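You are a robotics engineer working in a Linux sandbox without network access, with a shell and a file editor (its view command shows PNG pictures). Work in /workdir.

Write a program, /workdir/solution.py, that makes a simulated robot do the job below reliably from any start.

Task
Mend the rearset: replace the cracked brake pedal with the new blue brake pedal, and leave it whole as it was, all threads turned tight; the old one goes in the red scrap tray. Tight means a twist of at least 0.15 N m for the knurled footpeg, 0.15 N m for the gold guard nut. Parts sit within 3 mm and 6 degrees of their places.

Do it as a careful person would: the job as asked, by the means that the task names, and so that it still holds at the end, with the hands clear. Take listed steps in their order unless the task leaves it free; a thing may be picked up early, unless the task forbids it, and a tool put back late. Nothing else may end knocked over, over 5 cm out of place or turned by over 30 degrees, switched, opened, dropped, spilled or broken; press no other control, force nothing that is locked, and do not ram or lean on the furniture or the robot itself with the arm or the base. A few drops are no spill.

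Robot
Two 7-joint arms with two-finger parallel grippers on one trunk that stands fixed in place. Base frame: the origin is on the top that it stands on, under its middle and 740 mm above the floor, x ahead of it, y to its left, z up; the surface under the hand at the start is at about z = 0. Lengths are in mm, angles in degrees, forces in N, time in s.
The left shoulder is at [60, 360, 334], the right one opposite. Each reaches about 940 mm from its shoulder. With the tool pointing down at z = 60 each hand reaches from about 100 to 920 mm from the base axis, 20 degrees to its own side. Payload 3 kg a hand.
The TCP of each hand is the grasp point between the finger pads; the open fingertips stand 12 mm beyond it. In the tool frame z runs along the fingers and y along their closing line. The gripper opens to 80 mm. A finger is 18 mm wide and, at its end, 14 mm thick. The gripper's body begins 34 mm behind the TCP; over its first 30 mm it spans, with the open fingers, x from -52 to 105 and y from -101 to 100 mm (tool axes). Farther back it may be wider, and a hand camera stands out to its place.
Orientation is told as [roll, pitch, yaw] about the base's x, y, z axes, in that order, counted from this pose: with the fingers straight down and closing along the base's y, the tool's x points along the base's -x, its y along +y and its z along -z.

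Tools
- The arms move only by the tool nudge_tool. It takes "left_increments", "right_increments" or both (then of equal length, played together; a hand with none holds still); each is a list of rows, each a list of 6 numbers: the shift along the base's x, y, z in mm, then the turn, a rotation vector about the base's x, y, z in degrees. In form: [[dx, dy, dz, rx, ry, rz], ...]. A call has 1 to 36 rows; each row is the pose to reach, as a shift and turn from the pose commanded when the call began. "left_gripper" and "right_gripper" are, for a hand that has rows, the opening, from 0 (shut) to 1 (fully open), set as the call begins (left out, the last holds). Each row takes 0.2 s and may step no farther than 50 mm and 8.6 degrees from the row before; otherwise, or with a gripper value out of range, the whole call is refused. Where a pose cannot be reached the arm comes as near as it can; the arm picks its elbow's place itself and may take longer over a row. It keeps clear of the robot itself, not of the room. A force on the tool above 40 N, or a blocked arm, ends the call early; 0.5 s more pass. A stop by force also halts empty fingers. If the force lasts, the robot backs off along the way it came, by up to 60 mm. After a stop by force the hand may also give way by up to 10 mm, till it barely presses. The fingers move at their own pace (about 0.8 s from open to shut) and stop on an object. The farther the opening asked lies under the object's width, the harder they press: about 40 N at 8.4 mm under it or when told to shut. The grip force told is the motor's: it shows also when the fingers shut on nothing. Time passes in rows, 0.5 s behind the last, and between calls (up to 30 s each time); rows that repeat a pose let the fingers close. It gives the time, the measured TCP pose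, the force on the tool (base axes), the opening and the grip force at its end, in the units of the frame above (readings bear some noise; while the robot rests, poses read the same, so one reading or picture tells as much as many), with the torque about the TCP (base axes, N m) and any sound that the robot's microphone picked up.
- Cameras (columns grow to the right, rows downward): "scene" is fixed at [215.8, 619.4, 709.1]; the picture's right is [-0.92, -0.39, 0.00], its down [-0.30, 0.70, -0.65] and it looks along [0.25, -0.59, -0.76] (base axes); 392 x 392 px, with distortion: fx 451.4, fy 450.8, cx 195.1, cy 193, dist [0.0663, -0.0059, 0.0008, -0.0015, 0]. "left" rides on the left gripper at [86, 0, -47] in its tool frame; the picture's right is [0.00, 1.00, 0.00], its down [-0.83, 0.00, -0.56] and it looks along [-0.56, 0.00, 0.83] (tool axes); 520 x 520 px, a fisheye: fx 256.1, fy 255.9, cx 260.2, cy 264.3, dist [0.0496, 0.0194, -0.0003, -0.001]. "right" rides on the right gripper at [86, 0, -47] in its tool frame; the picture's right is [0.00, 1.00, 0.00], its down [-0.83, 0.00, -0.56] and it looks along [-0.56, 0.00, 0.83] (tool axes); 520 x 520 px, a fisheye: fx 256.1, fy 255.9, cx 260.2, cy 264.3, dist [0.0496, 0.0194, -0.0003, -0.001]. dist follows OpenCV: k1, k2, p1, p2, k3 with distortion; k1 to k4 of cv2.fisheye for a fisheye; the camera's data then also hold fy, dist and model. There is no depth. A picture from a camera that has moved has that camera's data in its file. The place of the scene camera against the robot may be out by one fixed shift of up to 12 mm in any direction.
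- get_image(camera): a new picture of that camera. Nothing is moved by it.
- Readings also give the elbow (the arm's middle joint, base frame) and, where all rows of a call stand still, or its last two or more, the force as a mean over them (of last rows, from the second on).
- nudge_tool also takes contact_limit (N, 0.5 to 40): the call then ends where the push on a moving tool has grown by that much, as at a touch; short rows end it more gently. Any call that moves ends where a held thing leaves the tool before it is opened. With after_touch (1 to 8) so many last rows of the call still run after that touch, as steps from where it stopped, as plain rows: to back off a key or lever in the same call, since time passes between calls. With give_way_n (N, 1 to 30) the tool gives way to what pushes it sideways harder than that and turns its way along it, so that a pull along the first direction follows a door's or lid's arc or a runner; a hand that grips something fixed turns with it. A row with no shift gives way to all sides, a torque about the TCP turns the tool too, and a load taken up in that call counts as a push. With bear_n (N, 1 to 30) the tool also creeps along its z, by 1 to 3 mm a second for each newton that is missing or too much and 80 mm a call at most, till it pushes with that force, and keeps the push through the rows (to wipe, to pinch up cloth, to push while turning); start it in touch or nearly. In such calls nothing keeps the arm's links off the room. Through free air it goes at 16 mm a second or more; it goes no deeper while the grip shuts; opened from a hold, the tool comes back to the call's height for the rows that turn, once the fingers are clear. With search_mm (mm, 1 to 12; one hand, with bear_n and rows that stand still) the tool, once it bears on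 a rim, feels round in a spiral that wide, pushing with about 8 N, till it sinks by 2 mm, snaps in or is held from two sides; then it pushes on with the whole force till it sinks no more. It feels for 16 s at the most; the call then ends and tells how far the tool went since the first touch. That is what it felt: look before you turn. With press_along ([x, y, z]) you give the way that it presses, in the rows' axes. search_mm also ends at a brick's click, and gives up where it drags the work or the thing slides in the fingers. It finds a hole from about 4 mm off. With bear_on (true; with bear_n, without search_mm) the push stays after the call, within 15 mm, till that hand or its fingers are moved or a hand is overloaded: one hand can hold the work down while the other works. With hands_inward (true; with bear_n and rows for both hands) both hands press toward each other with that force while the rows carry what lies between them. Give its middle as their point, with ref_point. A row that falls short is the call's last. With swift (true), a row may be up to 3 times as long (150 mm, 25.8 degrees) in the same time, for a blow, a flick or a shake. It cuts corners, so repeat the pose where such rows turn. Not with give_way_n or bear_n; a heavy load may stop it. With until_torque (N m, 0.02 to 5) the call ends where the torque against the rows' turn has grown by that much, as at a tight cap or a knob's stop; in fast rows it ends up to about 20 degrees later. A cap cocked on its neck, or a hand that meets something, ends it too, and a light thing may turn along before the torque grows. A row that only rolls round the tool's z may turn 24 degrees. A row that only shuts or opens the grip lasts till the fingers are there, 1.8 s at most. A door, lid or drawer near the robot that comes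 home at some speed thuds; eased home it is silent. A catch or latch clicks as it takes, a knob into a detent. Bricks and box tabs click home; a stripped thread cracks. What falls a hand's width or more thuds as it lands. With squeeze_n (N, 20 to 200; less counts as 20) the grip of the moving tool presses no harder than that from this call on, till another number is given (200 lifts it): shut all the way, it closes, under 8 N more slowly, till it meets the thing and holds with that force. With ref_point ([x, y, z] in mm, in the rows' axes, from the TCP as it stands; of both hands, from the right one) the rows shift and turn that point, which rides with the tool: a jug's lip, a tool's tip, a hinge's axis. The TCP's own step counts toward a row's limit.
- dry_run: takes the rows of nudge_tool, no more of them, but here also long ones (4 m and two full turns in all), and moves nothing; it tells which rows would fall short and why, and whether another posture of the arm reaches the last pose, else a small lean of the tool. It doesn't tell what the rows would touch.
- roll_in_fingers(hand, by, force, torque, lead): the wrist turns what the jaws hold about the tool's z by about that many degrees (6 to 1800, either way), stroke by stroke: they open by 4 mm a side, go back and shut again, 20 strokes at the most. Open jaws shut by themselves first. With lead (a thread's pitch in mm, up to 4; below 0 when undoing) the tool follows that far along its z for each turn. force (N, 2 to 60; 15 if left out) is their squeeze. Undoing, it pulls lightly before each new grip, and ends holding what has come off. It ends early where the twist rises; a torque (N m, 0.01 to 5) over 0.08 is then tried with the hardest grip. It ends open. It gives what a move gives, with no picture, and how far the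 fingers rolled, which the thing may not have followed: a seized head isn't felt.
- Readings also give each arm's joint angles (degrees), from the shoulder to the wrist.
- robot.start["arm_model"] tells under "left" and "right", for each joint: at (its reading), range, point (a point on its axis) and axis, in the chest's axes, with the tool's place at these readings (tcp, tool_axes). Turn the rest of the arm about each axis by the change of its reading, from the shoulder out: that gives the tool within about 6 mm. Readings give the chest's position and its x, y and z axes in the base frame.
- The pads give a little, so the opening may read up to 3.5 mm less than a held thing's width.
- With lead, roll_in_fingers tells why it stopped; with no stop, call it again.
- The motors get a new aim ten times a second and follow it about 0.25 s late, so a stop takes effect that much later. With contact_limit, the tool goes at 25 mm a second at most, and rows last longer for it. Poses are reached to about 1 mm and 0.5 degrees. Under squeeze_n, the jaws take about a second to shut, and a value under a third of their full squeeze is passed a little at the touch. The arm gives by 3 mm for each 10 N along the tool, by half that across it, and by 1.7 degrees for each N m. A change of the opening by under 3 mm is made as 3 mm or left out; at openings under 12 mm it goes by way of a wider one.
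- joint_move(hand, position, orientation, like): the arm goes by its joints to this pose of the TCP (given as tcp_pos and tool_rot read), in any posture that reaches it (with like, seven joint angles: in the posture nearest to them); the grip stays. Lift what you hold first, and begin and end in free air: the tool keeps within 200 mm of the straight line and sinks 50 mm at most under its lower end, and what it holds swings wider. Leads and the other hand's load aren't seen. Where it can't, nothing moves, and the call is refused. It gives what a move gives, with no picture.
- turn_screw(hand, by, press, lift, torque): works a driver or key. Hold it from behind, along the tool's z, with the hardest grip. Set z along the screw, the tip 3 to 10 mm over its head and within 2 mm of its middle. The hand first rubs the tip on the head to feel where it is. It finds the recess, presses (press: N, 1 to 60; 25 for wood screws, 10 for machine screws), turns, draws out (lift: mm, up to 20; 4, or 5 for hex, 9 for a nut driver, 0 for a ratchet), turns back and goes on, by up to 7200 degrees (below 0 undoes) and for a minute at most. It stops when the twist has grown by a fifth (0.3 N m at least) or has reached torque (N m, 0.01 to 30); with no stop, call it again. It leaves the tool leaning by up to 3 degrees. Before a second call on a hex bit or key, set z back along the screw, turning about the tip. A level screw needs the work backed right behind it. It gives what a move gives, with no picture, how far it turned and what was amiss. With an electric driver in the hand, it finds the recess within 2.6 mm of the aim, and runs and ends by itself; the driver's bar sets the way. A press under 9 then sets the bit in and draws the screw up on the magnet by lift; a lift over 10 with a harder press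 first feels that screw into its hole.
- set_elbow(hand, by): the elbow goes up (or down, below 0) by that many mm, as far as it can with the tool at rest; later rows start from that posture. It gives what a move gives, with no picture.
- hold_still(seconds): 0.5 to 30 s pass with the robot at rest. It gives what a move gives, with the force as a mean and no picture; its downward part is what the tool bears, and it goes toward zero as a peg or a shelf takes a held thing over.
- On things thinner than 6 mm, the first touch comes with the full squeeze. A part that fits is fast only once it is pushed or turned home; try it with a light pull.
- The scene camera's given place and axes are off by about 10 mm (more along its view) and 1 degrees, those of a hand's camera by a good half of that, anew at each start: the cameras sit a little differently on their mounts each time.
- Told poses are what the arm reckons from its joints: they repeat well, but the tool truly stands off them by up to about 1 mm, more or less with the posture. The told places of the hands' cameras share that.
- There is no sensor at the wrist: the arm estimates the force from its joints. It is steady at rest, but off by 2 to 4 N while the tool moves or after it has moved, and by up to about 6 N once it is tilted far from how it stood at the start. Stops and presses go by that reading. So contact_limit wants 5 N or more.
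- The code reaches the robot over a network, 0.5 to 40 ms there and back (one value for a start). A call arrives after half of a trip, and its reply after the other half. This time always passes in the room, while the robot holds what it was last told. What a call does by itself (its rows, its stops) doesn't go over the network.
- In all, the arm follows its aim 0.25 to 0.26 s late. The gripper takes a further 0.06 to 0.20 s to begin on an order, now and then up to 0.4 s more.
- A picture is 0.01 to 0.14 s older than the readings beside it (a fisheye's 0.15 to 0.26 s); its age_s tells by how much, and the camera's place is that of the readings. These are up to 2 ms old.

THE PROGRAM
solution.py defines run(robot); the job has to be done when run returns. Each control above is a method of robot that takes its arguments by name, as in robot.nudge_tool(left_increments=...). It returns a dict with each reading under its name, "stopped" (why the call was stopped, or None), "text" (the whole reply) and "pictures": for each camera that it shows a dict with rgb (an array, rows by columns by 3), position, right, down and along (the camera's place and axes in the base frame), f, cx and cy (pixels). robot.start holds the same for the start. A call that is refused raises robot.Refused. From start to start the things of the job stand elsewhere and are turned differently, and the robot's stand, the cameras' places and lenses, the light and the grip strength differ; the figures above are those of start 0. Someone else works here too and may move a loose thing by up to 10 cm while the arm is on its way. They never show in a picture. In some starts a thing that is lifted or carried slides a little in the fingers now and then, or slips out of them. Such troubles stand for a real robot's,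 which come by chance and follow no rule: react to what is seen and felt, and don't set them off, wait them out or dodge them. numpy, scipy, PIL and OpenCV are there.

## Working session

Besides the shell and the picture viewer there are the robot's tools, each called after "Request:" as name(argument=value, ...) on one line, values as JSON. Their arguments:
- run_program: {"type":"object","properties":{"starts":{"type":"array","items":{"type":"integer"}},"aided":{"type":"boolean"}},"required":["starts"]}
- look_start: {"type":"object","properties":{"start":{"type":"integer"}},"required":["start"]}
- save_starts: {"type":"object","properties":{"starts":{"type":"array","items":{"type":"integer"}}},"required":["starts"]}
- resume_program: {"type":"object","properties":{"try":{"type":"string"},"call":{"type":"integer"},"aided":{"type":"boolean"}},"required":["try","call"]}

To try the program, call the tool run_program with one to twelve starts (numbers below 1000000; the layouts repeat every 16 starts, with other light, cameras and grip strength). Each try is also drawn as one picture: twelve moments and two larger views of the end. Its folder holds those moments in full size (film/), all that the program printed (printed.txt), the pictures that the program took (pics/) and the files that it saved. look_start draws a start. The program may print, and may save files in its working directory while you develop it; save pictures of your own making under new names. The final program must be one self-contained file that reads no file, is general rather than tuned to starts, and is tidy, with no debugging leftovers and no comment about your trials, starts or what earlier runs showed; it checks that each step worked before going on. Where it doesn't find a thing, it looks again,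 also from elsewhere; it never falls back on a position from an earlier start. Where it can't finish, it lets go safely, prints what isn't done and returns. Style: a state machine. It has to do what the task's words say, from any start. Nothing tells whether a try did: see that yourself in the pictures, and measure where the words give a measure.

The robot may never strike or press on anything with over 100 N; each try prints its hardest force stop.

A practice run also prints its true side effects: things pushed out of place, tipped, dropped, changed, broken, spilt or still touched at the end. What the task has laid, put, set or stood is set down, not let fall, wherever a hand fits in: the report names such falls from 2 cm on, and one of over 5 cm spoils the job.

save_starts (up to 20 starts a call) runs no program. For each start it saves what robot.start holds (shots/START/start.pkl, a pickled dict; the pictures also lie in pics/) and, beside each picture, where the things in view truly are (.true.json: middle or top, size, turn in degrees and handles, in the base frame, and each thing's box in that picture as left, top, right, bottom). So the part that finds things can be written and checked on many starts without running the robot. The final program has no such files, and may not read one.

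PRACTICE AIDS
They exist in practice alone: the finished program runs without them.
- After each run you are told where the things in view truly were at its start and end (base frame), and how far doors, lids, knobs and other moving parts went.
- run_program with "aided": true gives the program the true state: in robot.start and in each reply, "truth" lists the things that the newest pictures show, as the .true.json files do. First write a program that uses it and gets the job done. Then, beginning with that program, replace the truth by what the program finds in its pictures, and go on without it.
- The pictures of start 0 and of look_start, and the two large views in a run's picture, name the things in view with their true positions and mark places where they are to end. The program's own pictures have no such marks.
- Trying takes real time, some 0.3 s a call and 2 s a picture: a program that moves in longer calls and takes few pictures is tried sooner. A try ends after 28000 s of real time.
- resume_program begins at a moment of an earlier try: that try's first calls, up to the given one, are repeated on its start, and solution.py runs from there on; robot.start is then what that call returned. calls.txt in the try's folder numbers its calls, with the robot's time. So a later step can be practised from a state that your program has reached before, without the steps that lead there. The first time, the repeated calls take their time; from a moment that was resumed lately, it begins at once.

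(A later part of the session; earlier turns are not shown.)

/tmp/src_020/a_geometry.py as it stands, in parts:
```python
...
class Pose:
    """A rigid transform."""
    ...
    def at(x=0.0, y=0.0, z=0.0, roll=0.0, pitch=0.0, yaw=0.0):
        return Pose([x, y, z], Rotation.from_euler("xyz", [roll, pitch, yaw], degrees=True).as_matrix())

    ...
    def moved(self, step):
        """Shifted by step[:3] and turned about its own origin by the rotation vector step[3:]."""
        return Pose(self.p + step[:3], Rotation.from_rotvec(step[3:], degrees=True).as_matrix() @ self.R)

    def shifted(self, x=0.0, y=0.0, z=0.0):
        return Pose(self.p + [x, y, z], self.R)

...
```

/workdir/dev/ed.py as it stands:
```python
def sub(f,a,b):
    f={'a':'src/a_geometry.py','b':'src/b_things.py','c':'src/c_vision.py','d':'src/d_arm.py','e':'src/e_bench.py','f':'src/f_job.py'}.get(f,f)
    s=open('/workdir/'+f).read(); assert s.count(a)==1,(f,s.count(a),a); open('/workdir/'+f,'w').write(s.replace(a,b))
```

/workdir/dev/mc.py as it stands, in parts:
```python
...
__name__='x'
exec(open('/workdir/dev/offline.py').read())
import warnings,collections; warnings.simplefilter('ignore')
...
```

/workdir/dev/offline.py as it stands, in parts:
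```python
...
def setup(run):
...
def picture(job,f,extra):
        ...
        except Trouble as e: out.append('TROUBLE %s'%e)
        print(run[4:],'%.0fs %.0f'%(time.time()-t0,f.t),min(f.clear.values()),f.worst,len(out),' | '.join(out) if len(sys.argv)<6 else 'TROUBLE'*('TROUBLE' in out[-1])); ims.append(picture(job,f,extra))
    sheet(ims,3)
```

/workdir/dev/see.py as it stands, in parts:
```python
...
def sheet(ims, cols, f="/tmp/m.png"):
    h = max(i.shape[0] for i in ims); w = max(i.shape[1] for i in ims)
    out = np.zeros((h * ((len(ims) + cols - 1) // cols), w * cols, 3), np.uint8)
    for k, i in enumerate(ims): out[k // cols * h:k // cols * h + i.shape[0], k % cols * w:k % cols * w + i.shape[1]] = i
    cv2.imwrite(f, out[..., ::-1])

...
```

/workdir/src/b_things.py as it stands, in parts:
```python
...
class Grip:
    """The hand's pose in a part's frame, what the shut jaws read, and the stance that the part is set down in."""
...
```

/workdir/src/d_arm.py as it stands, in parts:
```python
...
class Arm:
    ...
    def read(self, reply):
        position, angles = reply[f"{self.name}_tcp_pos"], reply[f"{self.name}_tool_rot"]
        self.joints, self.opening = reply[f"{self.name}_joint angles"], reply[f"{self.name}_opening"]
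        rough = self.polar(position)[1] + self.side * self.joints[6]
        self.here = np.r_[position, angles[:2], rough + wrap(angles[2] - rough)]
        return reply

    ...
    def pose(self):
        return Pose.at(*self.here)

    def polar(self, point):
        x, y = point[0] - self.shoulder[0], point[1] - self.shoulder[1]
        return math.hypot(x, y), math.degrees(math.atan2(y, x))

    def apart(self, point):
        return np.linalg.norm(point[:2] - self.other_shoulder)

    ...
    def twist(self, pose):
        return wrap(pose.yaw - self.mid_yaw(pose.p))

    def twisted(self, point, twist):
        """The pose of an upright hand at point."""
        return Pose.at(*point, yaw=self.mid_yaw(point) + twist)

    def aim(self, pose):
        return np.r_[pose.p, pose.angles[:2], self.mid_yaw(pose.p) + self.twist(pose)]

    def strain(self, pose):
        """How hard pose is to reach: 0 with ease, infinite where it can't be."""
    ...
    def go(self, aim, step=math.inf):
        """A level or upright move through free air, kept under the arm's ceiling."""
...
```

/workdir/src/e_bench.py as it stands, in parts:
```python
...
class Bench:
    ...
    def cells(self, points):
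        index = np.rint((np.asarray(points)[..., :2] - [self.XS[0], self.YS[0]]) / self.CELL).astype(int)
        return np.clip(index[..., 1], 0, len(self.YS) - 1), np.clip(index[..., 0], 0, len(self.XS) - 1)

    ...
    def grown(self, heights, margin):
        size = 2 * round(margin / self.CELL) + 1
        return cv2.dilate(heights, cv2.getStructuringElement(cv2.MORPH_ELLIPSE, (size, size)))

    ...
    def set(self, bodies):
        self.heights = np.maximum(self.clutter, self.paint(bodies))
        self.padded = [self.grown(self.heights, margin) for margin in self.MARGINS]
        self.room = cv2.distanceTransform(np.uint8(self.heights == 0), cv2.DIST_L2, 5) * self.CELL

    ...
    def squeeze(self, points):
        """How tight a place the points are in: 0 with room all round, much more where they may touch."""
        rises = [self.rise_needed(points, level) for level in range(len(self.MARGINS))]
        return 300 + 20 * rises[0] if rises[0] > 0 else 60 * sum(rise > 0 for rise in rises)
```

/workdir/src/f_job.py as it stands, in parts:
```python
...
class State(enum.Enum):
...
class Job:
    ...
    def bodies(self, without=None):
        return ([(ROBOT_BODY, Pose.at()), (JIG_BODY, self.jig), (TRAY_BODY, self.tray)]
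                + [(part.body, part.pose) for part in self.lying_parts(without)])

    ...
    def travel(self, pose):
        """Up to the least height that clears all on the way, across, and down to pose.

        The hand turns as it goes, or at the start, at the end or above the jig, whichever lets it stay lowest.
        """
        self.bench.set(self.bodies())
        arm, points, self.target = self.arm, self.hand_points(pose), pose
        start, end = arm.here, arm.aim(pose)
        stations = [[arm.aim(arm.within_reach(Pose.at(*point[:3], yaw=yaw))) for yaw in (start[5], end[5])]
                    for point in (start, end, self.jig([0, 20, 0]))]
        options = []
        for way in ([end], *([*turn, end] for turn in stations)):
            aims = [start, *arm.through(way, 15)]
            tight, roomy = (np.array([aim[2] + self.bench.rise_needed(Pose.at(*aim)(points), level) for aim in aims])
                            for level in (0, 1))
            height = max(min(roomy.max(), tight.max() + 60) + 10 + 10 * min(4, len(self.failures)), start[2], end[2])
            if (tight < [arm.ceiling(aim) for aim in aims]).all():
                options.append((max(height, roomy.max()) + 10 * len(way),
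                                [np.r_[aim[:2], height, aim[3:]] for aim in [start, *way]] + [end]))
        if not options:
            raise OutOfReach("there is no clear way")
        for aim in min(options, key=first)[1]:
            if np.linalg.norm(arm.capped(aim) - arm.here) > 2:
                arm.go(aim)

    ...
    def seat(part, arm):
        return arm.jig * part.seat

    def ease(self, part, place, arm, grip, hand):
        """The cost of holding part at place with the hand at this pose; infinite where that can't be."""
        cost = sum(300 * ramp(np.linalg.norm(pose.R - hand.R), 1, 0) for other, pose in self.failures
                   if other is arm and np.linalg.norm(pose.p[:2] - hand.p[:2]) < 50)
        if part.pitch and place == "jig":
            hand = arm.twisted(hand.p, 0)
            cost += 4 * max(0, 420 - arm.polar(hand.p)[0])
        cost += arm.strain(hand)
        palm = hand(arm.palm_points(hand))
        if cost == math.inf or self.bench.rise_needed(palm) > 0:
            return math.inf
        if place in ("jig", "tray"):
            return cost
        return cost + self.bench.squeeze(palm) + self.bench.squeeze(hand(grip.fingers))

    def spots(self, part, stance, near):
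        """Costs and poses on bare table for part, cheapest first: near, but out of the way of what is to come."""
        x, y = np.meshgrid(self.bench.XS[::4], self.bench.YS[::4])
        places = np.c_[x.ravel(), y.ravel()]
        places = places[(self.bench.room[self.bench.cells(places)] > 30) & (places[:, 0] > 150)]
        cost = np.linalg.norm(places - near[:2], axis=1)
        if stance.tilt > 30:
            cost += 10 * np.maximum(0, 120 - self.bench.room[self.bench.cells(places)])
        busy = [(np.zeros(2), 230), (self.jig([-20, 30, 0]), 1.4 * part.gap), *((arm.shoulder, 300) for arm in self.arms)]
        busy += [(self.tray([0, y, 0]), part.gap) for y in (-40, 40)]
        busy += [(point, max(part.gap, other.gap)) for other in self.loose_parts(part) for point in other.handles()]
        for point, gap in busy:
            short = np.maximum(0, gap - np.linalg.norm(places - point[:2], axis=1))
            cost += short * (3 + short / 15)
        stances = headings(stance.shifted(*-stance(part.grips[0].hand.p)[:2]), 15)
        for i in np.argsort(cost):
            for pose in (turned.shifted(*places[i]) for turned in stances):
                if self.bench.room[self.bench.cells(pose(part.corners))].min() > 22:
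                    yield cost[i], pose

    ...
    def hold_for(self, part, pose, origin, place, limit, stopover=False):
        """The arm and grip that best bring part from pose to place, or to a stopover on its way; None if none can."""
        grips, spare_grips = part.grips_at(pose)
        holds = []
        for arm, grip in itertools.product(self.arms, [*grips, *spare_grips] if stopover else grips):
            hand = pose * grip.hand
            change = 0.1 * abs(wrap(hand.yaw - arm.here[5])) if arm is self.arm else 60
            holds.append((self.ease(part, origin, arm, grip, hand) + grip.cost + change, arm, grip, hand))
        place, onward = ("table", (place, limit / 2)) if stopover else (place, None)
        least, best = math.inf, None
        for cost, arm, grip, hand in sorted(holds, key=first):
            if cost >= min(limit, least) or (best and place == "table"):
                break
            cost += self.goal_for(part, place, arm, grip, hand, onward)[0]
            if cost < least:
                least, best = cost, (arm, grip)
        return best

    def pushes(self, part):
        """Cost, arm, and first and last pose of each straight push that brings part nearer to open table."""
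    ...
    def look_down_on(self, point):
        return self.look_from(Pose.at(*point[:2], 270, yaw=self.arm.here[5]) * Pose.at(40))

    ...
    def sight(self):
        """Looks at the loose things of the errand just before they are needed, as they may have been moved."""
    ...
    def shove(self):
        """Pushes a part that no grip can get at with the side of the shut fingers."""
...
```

```bash
cd /workdir && python3 - <<'E'
exec(open('dev/ed.py').read())
sub('f','return cost + self.bench.squeeze(palm) + self.bench.squeeze(hand(grip.fingers))','return cost + 2 * self.bench.squeeze(palm) + self.bench.squeeze(hand(grip.fingers))')
sub('f','''        cost = np.linalg.norm(places - near[:2], axis=1)
''','''        hurdles = self.bench.grown(self.bench.clutter, 80)[self.bench.cells(np.linspace(near[:2], places, 12))]
        cost = np.linalg.norm(places - near[:2], axis=1) + 2 * np.maximum(0, hurdles.max(0) - 80)
''')
E
python3 dev/offline.py $(cat dev/all16); python3 dev/offline.py 017_start26 019_start41 019_start44 019_start37 019_start39
```

```text
start15 3s 291 17 ('GRASP', 'heel guard', [380.0, -210.0, 19.0, 0.0, 0.0, -45.0]) 10 
start26 3s 333 4 ('LAY', 'heel guard', [400.0, 70.0, 19.0, 0.0, 0.0, 165.0]) 12 
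start4 3s 261 9 ('LAY', 'guard nut 2', [400.0, -70.0, 14.0, 0.0, 0.0, -180.0]) 11 
start8 2s 253 17 ('VERIFY', 'guard nut 1', [483.0, 18.0, 70.0, 0.0, 0.0, -15.0]) 10 
start32 2s 237 18 ('LAY', 'guard nut 1', [460.0, 30.0, 14.0, 0.0, 0.0, -30.0]) 10 
start33 3s 275 11 ('LAY', 'guard nut 1', [380.0, 50.0, 14.0, 0.0, 0.0, 165.0]) 11 
start34 3s 272 19 ('GRASP', 'guard nut 1', [460.0, -30.0, 14.0, 0.0, 0.0, 30.0]) 10 
start35 3s 298 17 ('GRASP', 'blue pedal', [365.0, -250.0, 14.0, 0.0, 0.0, -135.0]) 10 
start37 4s 336 19 ('GRASP', 'heel guard', [459.0, -248.0, 100.0, 0.0, 0.0, 30.0]) 12 
start38 2s 288 21 ('VERIFY', 'guard nut 1', [463.0, -18.0, 70.0, 0.0, 0.0, 15.0]) 10 
start39 3s 332 20 ('VERIFY', 'guard nut 2', [465.0, 210.0, 70.0, 0.0, 0.0, 0.0]) 11 
start41 30s 157 23 ('LAY', 'guard nut 2', [380.0, -70.0, 14.0, 0.0, 0.0, -30.0]) 6 TROUBLE
start43 3s 309 14 ('GRASP', 'guard nut 2', [465.0, -170.0, 70.0, 0.0, 0.0, 0.0]) 10 
start44 3s 291 18 ('VERIFY', 'guard nut 2', [445.0, -30.0, 70.0, 0.0, 0.0, 0.0]) 11 
start45 2s 234 10 ('GRASP', 'blue pedal', [295.0, -358.0, 14.0, 0.0, 0.0, -256.0]) 10 
start46 3s 317 -1 ('GRASP', 'guard nut 2', [380.0, 70.0, 14.0, 0.0, 0.0, -135.0]) 10 
start26 3s 333 4 ('LAY', 'heel guard', [400.0, 70.0, 19.0, 0.0, 0.0, 165.0]) 12 
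start41 29s 157 23 ('LAY', 'guard nut 2', [380.0, -70.0, 14.0, 0.0, 0.0, -30.0]) 6 TROUBLE
start44 3s 291 18 ('VERIFY', 'guard nut 2', [445.0, -30.0, 70.0, 0.0, 0.0, 0.0]) 11 
start37 4s 336 19 ('GRASP', 'heel guard', [459.0, -248.0, 100.0, 0.0, 0.0, 30.0]) 12 
start39 3s 332 20 ('VERIFY', 'guard nut 2', [465.0, 210.0, 70.0, 0.0, 0.0, 0.0]) 11 
```

```bash
cd /workdir && python3 - <<'E'
exec(open('dev/ed.py').read())
sub('f','return cost + 2 * self.bench.squeeze(palm) +','return cost + self.bench.squeeze(palm) +')
sub('dev/offline.py',"""min(f.clear.values()),f.worst,len(out),' | '.join(out) if len(sys.argv)<6 else 'TROUBLE'*('TROUBLE' in out[-1]))""","""min(f.clear.values()),len(out),max(int(o.split(' z')[-1]) for o in out if ' z' in o),(f.worst,' | '.join(out)) if len(sys.argv)<6 else out[-1]*('TROUBLE' in out[-1]))""")
E
for d in runs/01[6-9]_* runs/02*; do [ -f $d/meta.pkl ] && [ -n "$(ls $d/pics 2>/dev/null | head -15 | tail -1)" ] && grep -q "cal left" $d/log.txt && basename $d; done > dev/all; wc -l dev/all
cat > dev/off_all.sh <<'E'
#!/bin/bash
cd /workdir
(python3 dev/offline.py $(awk 'NR%2' dev/all) & python3 dev/offline.py $(awk 'NR%2==0' dev/all); wait) 2>&1 | sed 's/start//' | awk '{print $1%16, $0}' | sort -n | awk '{printf "%s[%s c%s n%s z%s%s] ", ($1!=p?"\nL"$1" ":""), $3,$5,$6,$7,($8?" "$8" "$9" "$10" "$11" "$12" "$13" "$14:""); p=$1} BEGIN{p=-1}' | tr '\n' ' '; echo
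E
chmod +x dev/off_all.sh; dev/off_all.sh
```

```text
32 dev/all
 L0 [2s c22 n10 z142] [2s c10 n10 z139]  L1 [3s c7 n11 z139] [3s c7 n11 z139] [3s c7 n11 z139]  L2 [3s c19 n10 z139] [3s c19 n10 z139] [3s c19 n10 z139]  L3 [3s c17 n10 z139] [3s c17 n10 z139]  L4 [2s c9 n10 z142] [2s c9 n10 z142]  L5 [3s c16 n11 z279] [3s c16 n11 z256] [3s c16 n11 z256]  L6 [2s c21 n10 z142] [2s c15 n10 z142]  L7 [3s c6 n10 z189] [3s c6 n10 z189]  L8 [2s c17 n10 z139] [2s c17 n10 z139]  L9 [23s c7 n11 z279] [24s c3 n11 z180]  L10 [3s c4 n11 z142]  L11 [2s c14 n10 z176]  L12 [3s c18 n11 z139] [3s c18 n11 z139]  L13 [2s c10 n10 z202] [2s c10 n10 z202]  L14 [3s c-1 n10 z142] [3s c-1 n10 z142]  L15 [3s c17 n10 z139] 
```

```bash
cd /workdir && python3 dev/offline.py 019_start41 017_start9 019_start37 019_start44 | cut -c1-520
```

```text
start41 24s 275 7 11 279 (('GRASP', 'blue pedal', [300.0, -370.0, 14.0, 0.0, 0.0, -218.0]), 'L:fog>ta r507/522 tw30/36 z142 | L:gu1>ta r465/626 tw30/106 z99 | L:gu2>ta r510/572 tw30/-87 z96 | L:hed>ta r451/622 tw16/-79 z279 | L:crl>tr r507/387 tw12/-107 z96 | L:bll>ta r653/676 tw-115/-27 z68 | L:bll>ji r768/507 tw-101/12 z96 | L:hed>ji r622/451 tw-79/16 z279 | L:gu2>ji r572/510 tw-87/110 z106 | L:gu1>ji r626/465 tw106/110 z106 | L:fog>ji r522/507 tw36/110 z142')
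start9 24s 277 3 11 180 (('GRASP', 'blue pedal', [320.0, -250.0, 14.0, 0.0, 0.0, -83.0]), 'L:fog>ta r506/522 tw30/36 z142 | L:gu1>ta r465/626 tw30/106 z98 | L:gu2>ta r510/536 tw30/68 z96 | L:hed>ta r451/622 tw16/26 z180 | L:crl>tr r506/387 tw12/-108 z96 | L:bll>ta r653/784 tw-115/99 z179 | L:bll>ji r663/506 tw29/12 z96 | L:hed>ji r622/451 tw26/16 z180 | L:gu2>ji r536/510 tw68/110 z106 | L:gu1>ji r626/465 tw106/110 z106 | L:fog>ji r522/506 tw36/110 z142')
start37 3s 303 16 11 279 (('LAY', 'guard nut 2', [380.0, 90.0, 14.0, 0.0, 0.0, 210.0]), 'R:fog>ta r416/394 tw30/-66 z131 | R:gu1>ta r502/652 tw30/-114 z98 | R:gu2>ta r459/552 tw30/110 z96 | R:hed>ta r478/426 tw-27/21 z279 | R:crl>tr r416/671 tw-32/-122 z96 | L:bll>ta r663/614 tw-89/-94 z68 | L:bll>ji r716/374 tw-108/9 z106 | R:hed>ji r426/478 tw21/-27 z279 | R:gu2>ji r552/459 tw110/110 z106 | R:gu1>ji r652/502 tw-114/110 z106 | R:fog>ji r394/416 tw-66/110 z139')
start44 3s 291 18 11 139 (('VERIFY', 'guard nut 2', [445.0, -30.0, 70.0, 0.0, 0.0, 0.0]), 'L:fog>ta r397/619 tw30/59 z131 | R:gu1>ta r494/724 tw30/80 z97 | R:gu2>ta r451/474 tw30/-89 z96 | R:hed>ta r468/363 tw-26/-38 z111 | R:crl>tr r408/663 tw-31/-121 z96 | L:bll>ta r731/701 tw10/-20 z68 | L:bll>ji r579/397 tw49/6 z87 | R:hed>ji r363/468 tw-38/-26 z111 | R:gu2>ji r474/451 tw-89/110 z106 | R:gu1>ji r724/494 tw80/110 z106 | R:fog>ji r372/408 tw74/110 z139')
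```

View /tmp/m.png

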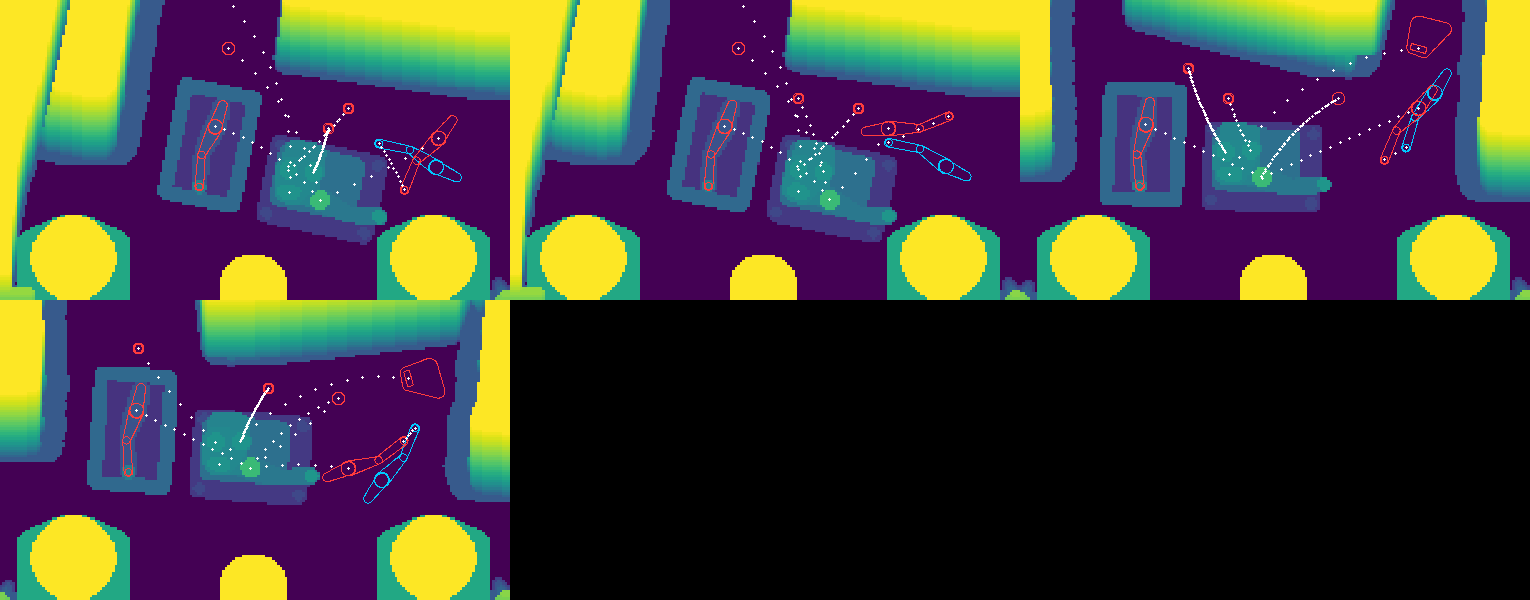

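```bash
cd /workdir && cat > dev/e2e.py <<'E'
"""Whole state machine, kinematics only; one loose thing is moved by up to 10 cm."""
__name__='x'
exec(open('/workdir/dev/offline.py').read())
import warnings,collections; warnings.simplefilter('ignore')
seed=int(sys.argv[1]); far=float(sys.argv[2]); find0=find; find=lambda v,*a,**k: v.pose if isinstance(v,Part) else find0(v,*a,**k)
import builtins; ims=[]; okc=0
for n,run in enumerate(sys.argv[3:]):
    rng=np.random.default_rng(seed*100+n); f,job=setup(run); out=[]; t0=time.time()
    job.new.pose=job.new.pose.moved(np.r_[rng.normal(0,2,2),0,0,0,rng.normal(0,1)]); extra=[(job.new.body,job.new.pose,(0,200,255))]
    print=lambda *a: out.append('<%s>'%' '.join(map(str,a)).replace('the ','')[:40])
    for a in job.arms: a.look=lambda: None
    job.single_out=lambda part,view: part
    job.find_tray=lambda: job.look_down_on(job.tray.p)
    def uns():
        a=job.arm; a.go(a.aim(a.twisted(a.here[:3]+[0,0,8],110))); job.grip=Grip(Pose.at(z=job.part.grips[0].hand.p[2]),job.grip.width); return State.LIFT
    def down():
        a=job.arm; a.go(a.aim(job.goal*job.grip.hand)); out.append(a.name[0].upper()+job.part.name[:2]+'>'+job.bound_for[:2]+'%.0f'%max(p[2] for p in f.paths[-40:]))
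        if job.bound_for!='jig': extra.append((job.part.body,job.goal,(255,60,60)))
        return State.RELEASE
    victim=[job.parts[rng.choice([0,1,2,3,5,5,5])]]; sight=job.sight; shove=job.shove
    def sight2():
        p=job.part
        if victim and p is victim[0] and p.place=='table' and far:
            victim.pop(); job.bench.set(job.bodies(without=p))
            for _ in range(200):
                q=p.pose.shifted(*Pose.at(yaw=rng.uniform(0,360))([rng.uniform(40,far),0,0]))
                if job.bench.room[job.bench.cells(q(p.corners))].min()>8: p.pose=q; break
            out.append('MOVED'); extra.append((p.body,p.pose,(255,0,255))); return State.PLAN
        return sight()
    def shove2():
        push=min(job.pushes(job.part),key=first,default=None); shove(); out.append('SHOVE')
        d=push[3].p-push[2].p; job.part.pose=job.part.pose.shifted(*d*(1-8/np.linalg.norm(d))); return State.SEARCH
    def search():
        job.part.place='table'; return State.PLAN
    job.unscrew=uns; job.out_of_place=lambda parts: []; job.inspect=lambda: State.DONE; job.lay=job.mount=down; job.sight=sight2; job.search=search; job.shove=shove2; job.ATTEMPTS=30
    job.run(); ok=not job.errands; okc+=ok
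    odd=[k+('x%d'%v if v>1 else '') for k,v in collections.Counter(o for o in out if o[0] in '<S').items()]
    if odd or time.time()-t0>15: builtins.print('L%d'%(int(run[9:])%16),'OK' if ok else 'FAIL','%.0fs'%(time.time()-t0),sum('>' in o[1:5] for o in out),' '.join(odd),flush=True)
    if not ok: ims.append(picture(job,f,extra))
builtins.print(okc,'of',n+1)
if ims: sheet(ims,3,'/tmp/e2e_%d.png'%seed)
E
(timeout 570 python3 dev/e2e.py 1 100 $(cat dev/all) & timeout 570 python3 dev/e2e.py 2 100 $(cat dev/all); wait)
```

```text
Traceback (most recent call last):
  File "/workdir/dev/e2e.py", line 36, in <module>
    job.run(); ok=not job.errands; okc+=ok
    ~~~~~~~^^
  File "<string>", line 894, in run
  File "<string>", line 1205, in survey
  File "<string>", line 704, in go
  File "<string>", line 690, in play_freely
  File "<string>", line 686, in play
  File "<string>", line 26, in nudge_tool
AttributeError: 'NoneType' object has no attribute 'name'
Traceback (most recent call last):
  File "/workdir/dev/e2e.py", line 36, in <module>
    job.run(); ok=not job.errands; okc+=ok
    ~~~~~~~^^
  File "<string>", line 894, in run
  File "<string>", line 1205, in survey
  File "<string>", line 704, in go
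  File "<string>", line 690, in play_freely
  File "<string>", line 686, in play
  File "<string>", line 26, in nudge_tool
AttributeError: 'NoneType' object has no attribute 'name'
```

```bash
cd /workdir && sed -i 's/job.ATTEMPTS=30/job.ATTEMPTS=30; job.survey=lambda: State.PLAN/' dev/e2e.py; (timeout 570 python3 dev/e2e.py 1 100 $(cat dev/all) & timeout 570 python3 dev/e2e.py 2 100 $(cat dev/all); wait)
```

```text
L9 OK 27s 11 
L9 OK 30s 11 
L9 OK 24s 11 
L9 FAIL 36s 5 <carry: there is no clear way>x25 <Not done: blue pedal to jig, heel guard >
L13 FAIL 13s 5 <carry: there is no clear way>x24 <Not done: blue pedal to jig, heel guard >
31 of 32
31 of 32
```

```bash
cd /workdir && python3 -c "
import cv2,numpy as np
cv2.imwrite('/tmp/m.png',np.hstack([cv2.imread('/tmp/e2e_%d.png'%i)[:,:510] for i in (1,2)]))"
```

```text
(no output)
```

View /tmp/m.png

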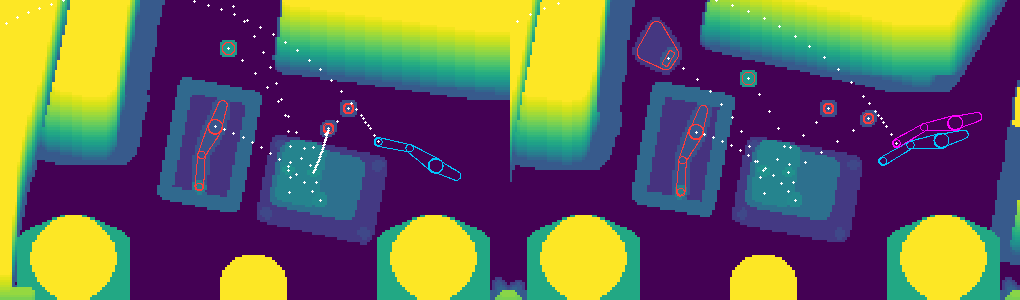

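```bash
cd /workdir && python3 - <<'E'
exec(open('dev/ed.py').read())
sub('f','for point in (start, end, self.jig([0, 20, 0]))]','for point in (start, end, (260, 0, 0), (340, 0, 0))]')
sub('f','or at the start, at the end or above the jig,','or at the start, at the end or in mid-table,')
sub('f','for i in np.argsort(cost):','for i in np.argsort(cost)[:250]:')
sub('f','for cost, arm, grip, hand in sorted(holds, key=first):','for cost, arm, grip, hand in sorted(holds, key=first)[:48]:')
E
(timeout 570 python3 dev/e2e.py 1 100 $(cat dev/all) & timeout 570 python3 dev/e2e.py 2 100 $(cat dev/all); wait); dev/off_all.sh
```

```text
L9 OK 26s 11 
L9 OK 28s 11 
L9 OK 21s 11 
L9 FAIL 33s 5 <carry: there is no clear way>x25 <Not done: blue pedal to jig, heel guard >
32 of 32
31 of 32
 L0 [2s c22 n10 z142] [2s c10 n10 z139]  L1 [3s c7 n11 z139] [3s c7 n11 z139] [3s c7 n11 z139]  L2 [3s c19 n10 z139] [3s c19 n10 z139] [3s c19 n10 z139]  L3 [3s c17 n10 z139] [3s c17 n10 z139]  L4 [2s c9 n10 z142] [2s c9 n10 z142]  L5 [3s c16 n11 z279] [3s c16 n11 z256] [3s c16 n11 z256]  L6 [3s c21 n10 z142] [3s c15 n10 z142]  L7 [3s c6 n10 z189] [3s c6 n10 z189]  L8 [2s c17 n10 z139] [2s c17 n10 z139]  L9 [20s c7 n11 z256] [21s c3 n11 z142]  L10 [3s c4 n11 z142]  L11 [3s c14 n10 z216]  L12 [3s c18 n11 z139] [3s c18 n11 z139]  L13 [2s c10 n10 z202] [2s c10 n10 z202]  L14 [3s c-1 n10 z142] [3s c-1 n10 z142]  L15 [3s c17 n10 z139] 
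```

```bash
cd /workdir && grep -n "start9\|start41" dev/all; sed 's/for n,run in enumerate(sys.argv\[3:\]):/for n,run in enumerate(sys.argv[3:]):\n    if int(run[9:])%16!=9: continue/; s/    job.run();/    tr=job.travel\n    def tr2(pose):\n        try: tr(pose)\n        except OutOfReach:\n            a=job.arm; pts=job.hand_points(pose); builtins.print(a.here.round(),a.aim(pose).round(),P(job.goal),[(round(x[2]+job.bench.rise_needed(Pose.at(*x)(pts))),round(a.ceiling(x))) for x in (a.here,a.aim(pose))]); raise\n    job.travel=tr2; job.ATTEMPTS=12\n    job.run();/' dev/e2e.py > /tmp/e.py; python3 /tmp/e.py 1 100 $(cat dev/all)
```

```text
6:017_start9
14:019_start41
L9 FAIL 28s 11 <Not done: footpeg to jig>
[ 293. -250.   48.   -0.  -20. -229.] [ 197. -302.   68.   -0.  -20. -150.] ([ 300. -370.    0.] [  0.   0. 150.]) [(36, 180), (215, 180)]
[ 293. -250.   48.   -0.  -20. -229.] [ 197. -302.   68.   -0.  -20. -150.] ([ 300. -370.    0.] [  0.   0. 150.]) [(36, 180), (215, 180)]
[ 293. -250.   48.   -0.  -20. -229.] [ 197. -302.   68.   -0.  -20. -150.] ([ 300. -370.    0.] [  0.   0. 150.]) [(36, 180), (215, 180)]
[ 293. -250.   48.   -0.  -20. -229.] [ 197. -302.   68.   -0.  -20. -150.] ([ 300. -370.    0.] [  0.   0. 150.]) [(36, 180), (215, 180)]
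[ 293. -250.   48.   -0.  -20. -229.] [ 197. -302.   68.   -0.  -20. -150.] ([ 300. -370.    0.] [  0.   0. 150.]) [(36, 180), (215, 180)]
[ 293. -250.   48.   -0.  -20. -229.] [ 197. -302.   68.   -0.  -20. -150.] ([ 300. -370.    0.] [  0.   0. 150.]) [(36, 180), (215, 180)]
[ 293. -250.   48.   -0.  -20. -229.] [ 197. -302.   68.   -0.  -20. -150.] ([ 300. -370.    0.] [  0.   0. 150.]) [(36, 180), (215, 180)]
[ 293. -250.   48.   -0.  -20. -229.] [ 197. -302.   68.   -0.  -20. -150.] ([ 300. -370.    0.] [  0.   0. 150.]) [(36, 180), (215, 180)]
L9 FAIL 24s 5 <carry: there is no clear way>x7 <Not done: blue pedal to jig, heel guard >
0 of 32
```

```bash
cd /workdir && cat > /tmp/t.py <<'E'
__name__='x'
exec(open('/workdir/dev/offline.py').read())
for run in open('dev/all16').read().split():
    f,job=setup(run); part=job.new
    for p in job.parts[:5]: p.place='lost'
    job.bench.set(job.bodies(without=part)); o=[]
    for a in job.arms:
        for g in part.grips:
            h=part.pose*g.hand; e=job.seat(part,a)*g.hand; ce=job.ease(part,'jig',a,g,e)
            if ce<1e9: o.append('%s r%.0f tw%.0f ap%.0f str%.0f ease%.0f jig%.0f'%(a.name[0],a.polar(h.p)[0],a.twist(h),a.apart(h.p),a.strain(h),job.ease(part,'table',a,g,h),ce))
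    print('L%d'%(int(run[9:])%16),' | '.join(o))
E
python3 /tmp/t.py | sort -k1.2n
```

```text
L0 r r227 tw39 ap675 strinf easeinf jig16 | l r675 tw42 ap227 str172 ease172 jig0
L1 r r150 tw-118 ap583 strinf easeinf jig42 | r r150 tw62 ap583 strinf easeinf jig0 | l r583 tw125 ap150 strinf easeinf jig0
L2 r r266 tw-124 ap747 strinf easeinf jig0 | l r747 tw-140 ap266 str150 ease150 jig0
L3 r r325 tw-19 ap682 strinf easeinf jig28 | l r682 tw-26 ap325 str0 ease60 jig0
L4 l r657 tw-7 ap408 str0 ease240 jig0
L5 r r333 tw-84 ap758 str108 easeinf jig0 | l r758 tw-103 ap333 str157 easeinf jig0
L6 r r317 tw-41 ap631 strinf easeinf jig0 | l r631 tw-38 ap317 str0 ease0 jig0
L7 r r361 tw-31 ap549 str0 ease240 jig39 | r r361 tw149 ap549 strinf easeinf jig0 | l r549 tw162 ap361 strinf easeinf jig0
L8 r r373 tw-95 ap772 str0 ease0 jig102 | l r772 tw-117 ap373 strinf easeinf jig0
L9 l r748 tw-176 ap183 strinf easeinf jig60
L10 r r288 tw-157 ap679 strinf easeinf jig0 | l r679 tw-161 ap288 strinf easeinf jig68
L11 r r343 tw27 ap606 str68 ease128 jig0 | l r606 tw32 ap343 str0 ease60 jig0
L12 r r188 tw65 ap636 strinf easeinf jig0 | l r636 tw84 ap188 strinf easeinf jig0
L13 l r755 tw-139 ap235 str181 ease241 jig0
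L14 r r296 tw142 ap656 strinf easeinf jig41 | r r296 tw-38 ap656 strinf easeinf jig0 | l r656 tw-38 ap296 str0 ease0 jig0
L15 r r237 tw-9 ap566 strinf easeinf jig0 | l r566 tw23 ap237 str130 ease130 jig48
```

```bash
cd /workdir; ls; ls src dev; wc -l src/*
```

```text
dev
pics
runs
shots
solution.py
src
start0
dev:
all
all16
ba.py
base.py
build.sh
drops.py
e2e.py
ed.py
h_drop.py
lg.sh
lib.py
maps.py
mc.py
mont.py
motion.py
off_all.sh
offline.py
pm.py
see.py
slides.py
spy.py
vis.py

src:
a_geometry.py
b_things.py
c_vision.py
d_arm.py
e_bench.py
f_job.py
  169 src/a_geometry.py
  193 src/b_things.py
  218 src/c_vision.py
  195 src/d_arm.py
   65 src/e_bench.py
  623 src/f_job.py
 1463 total
```

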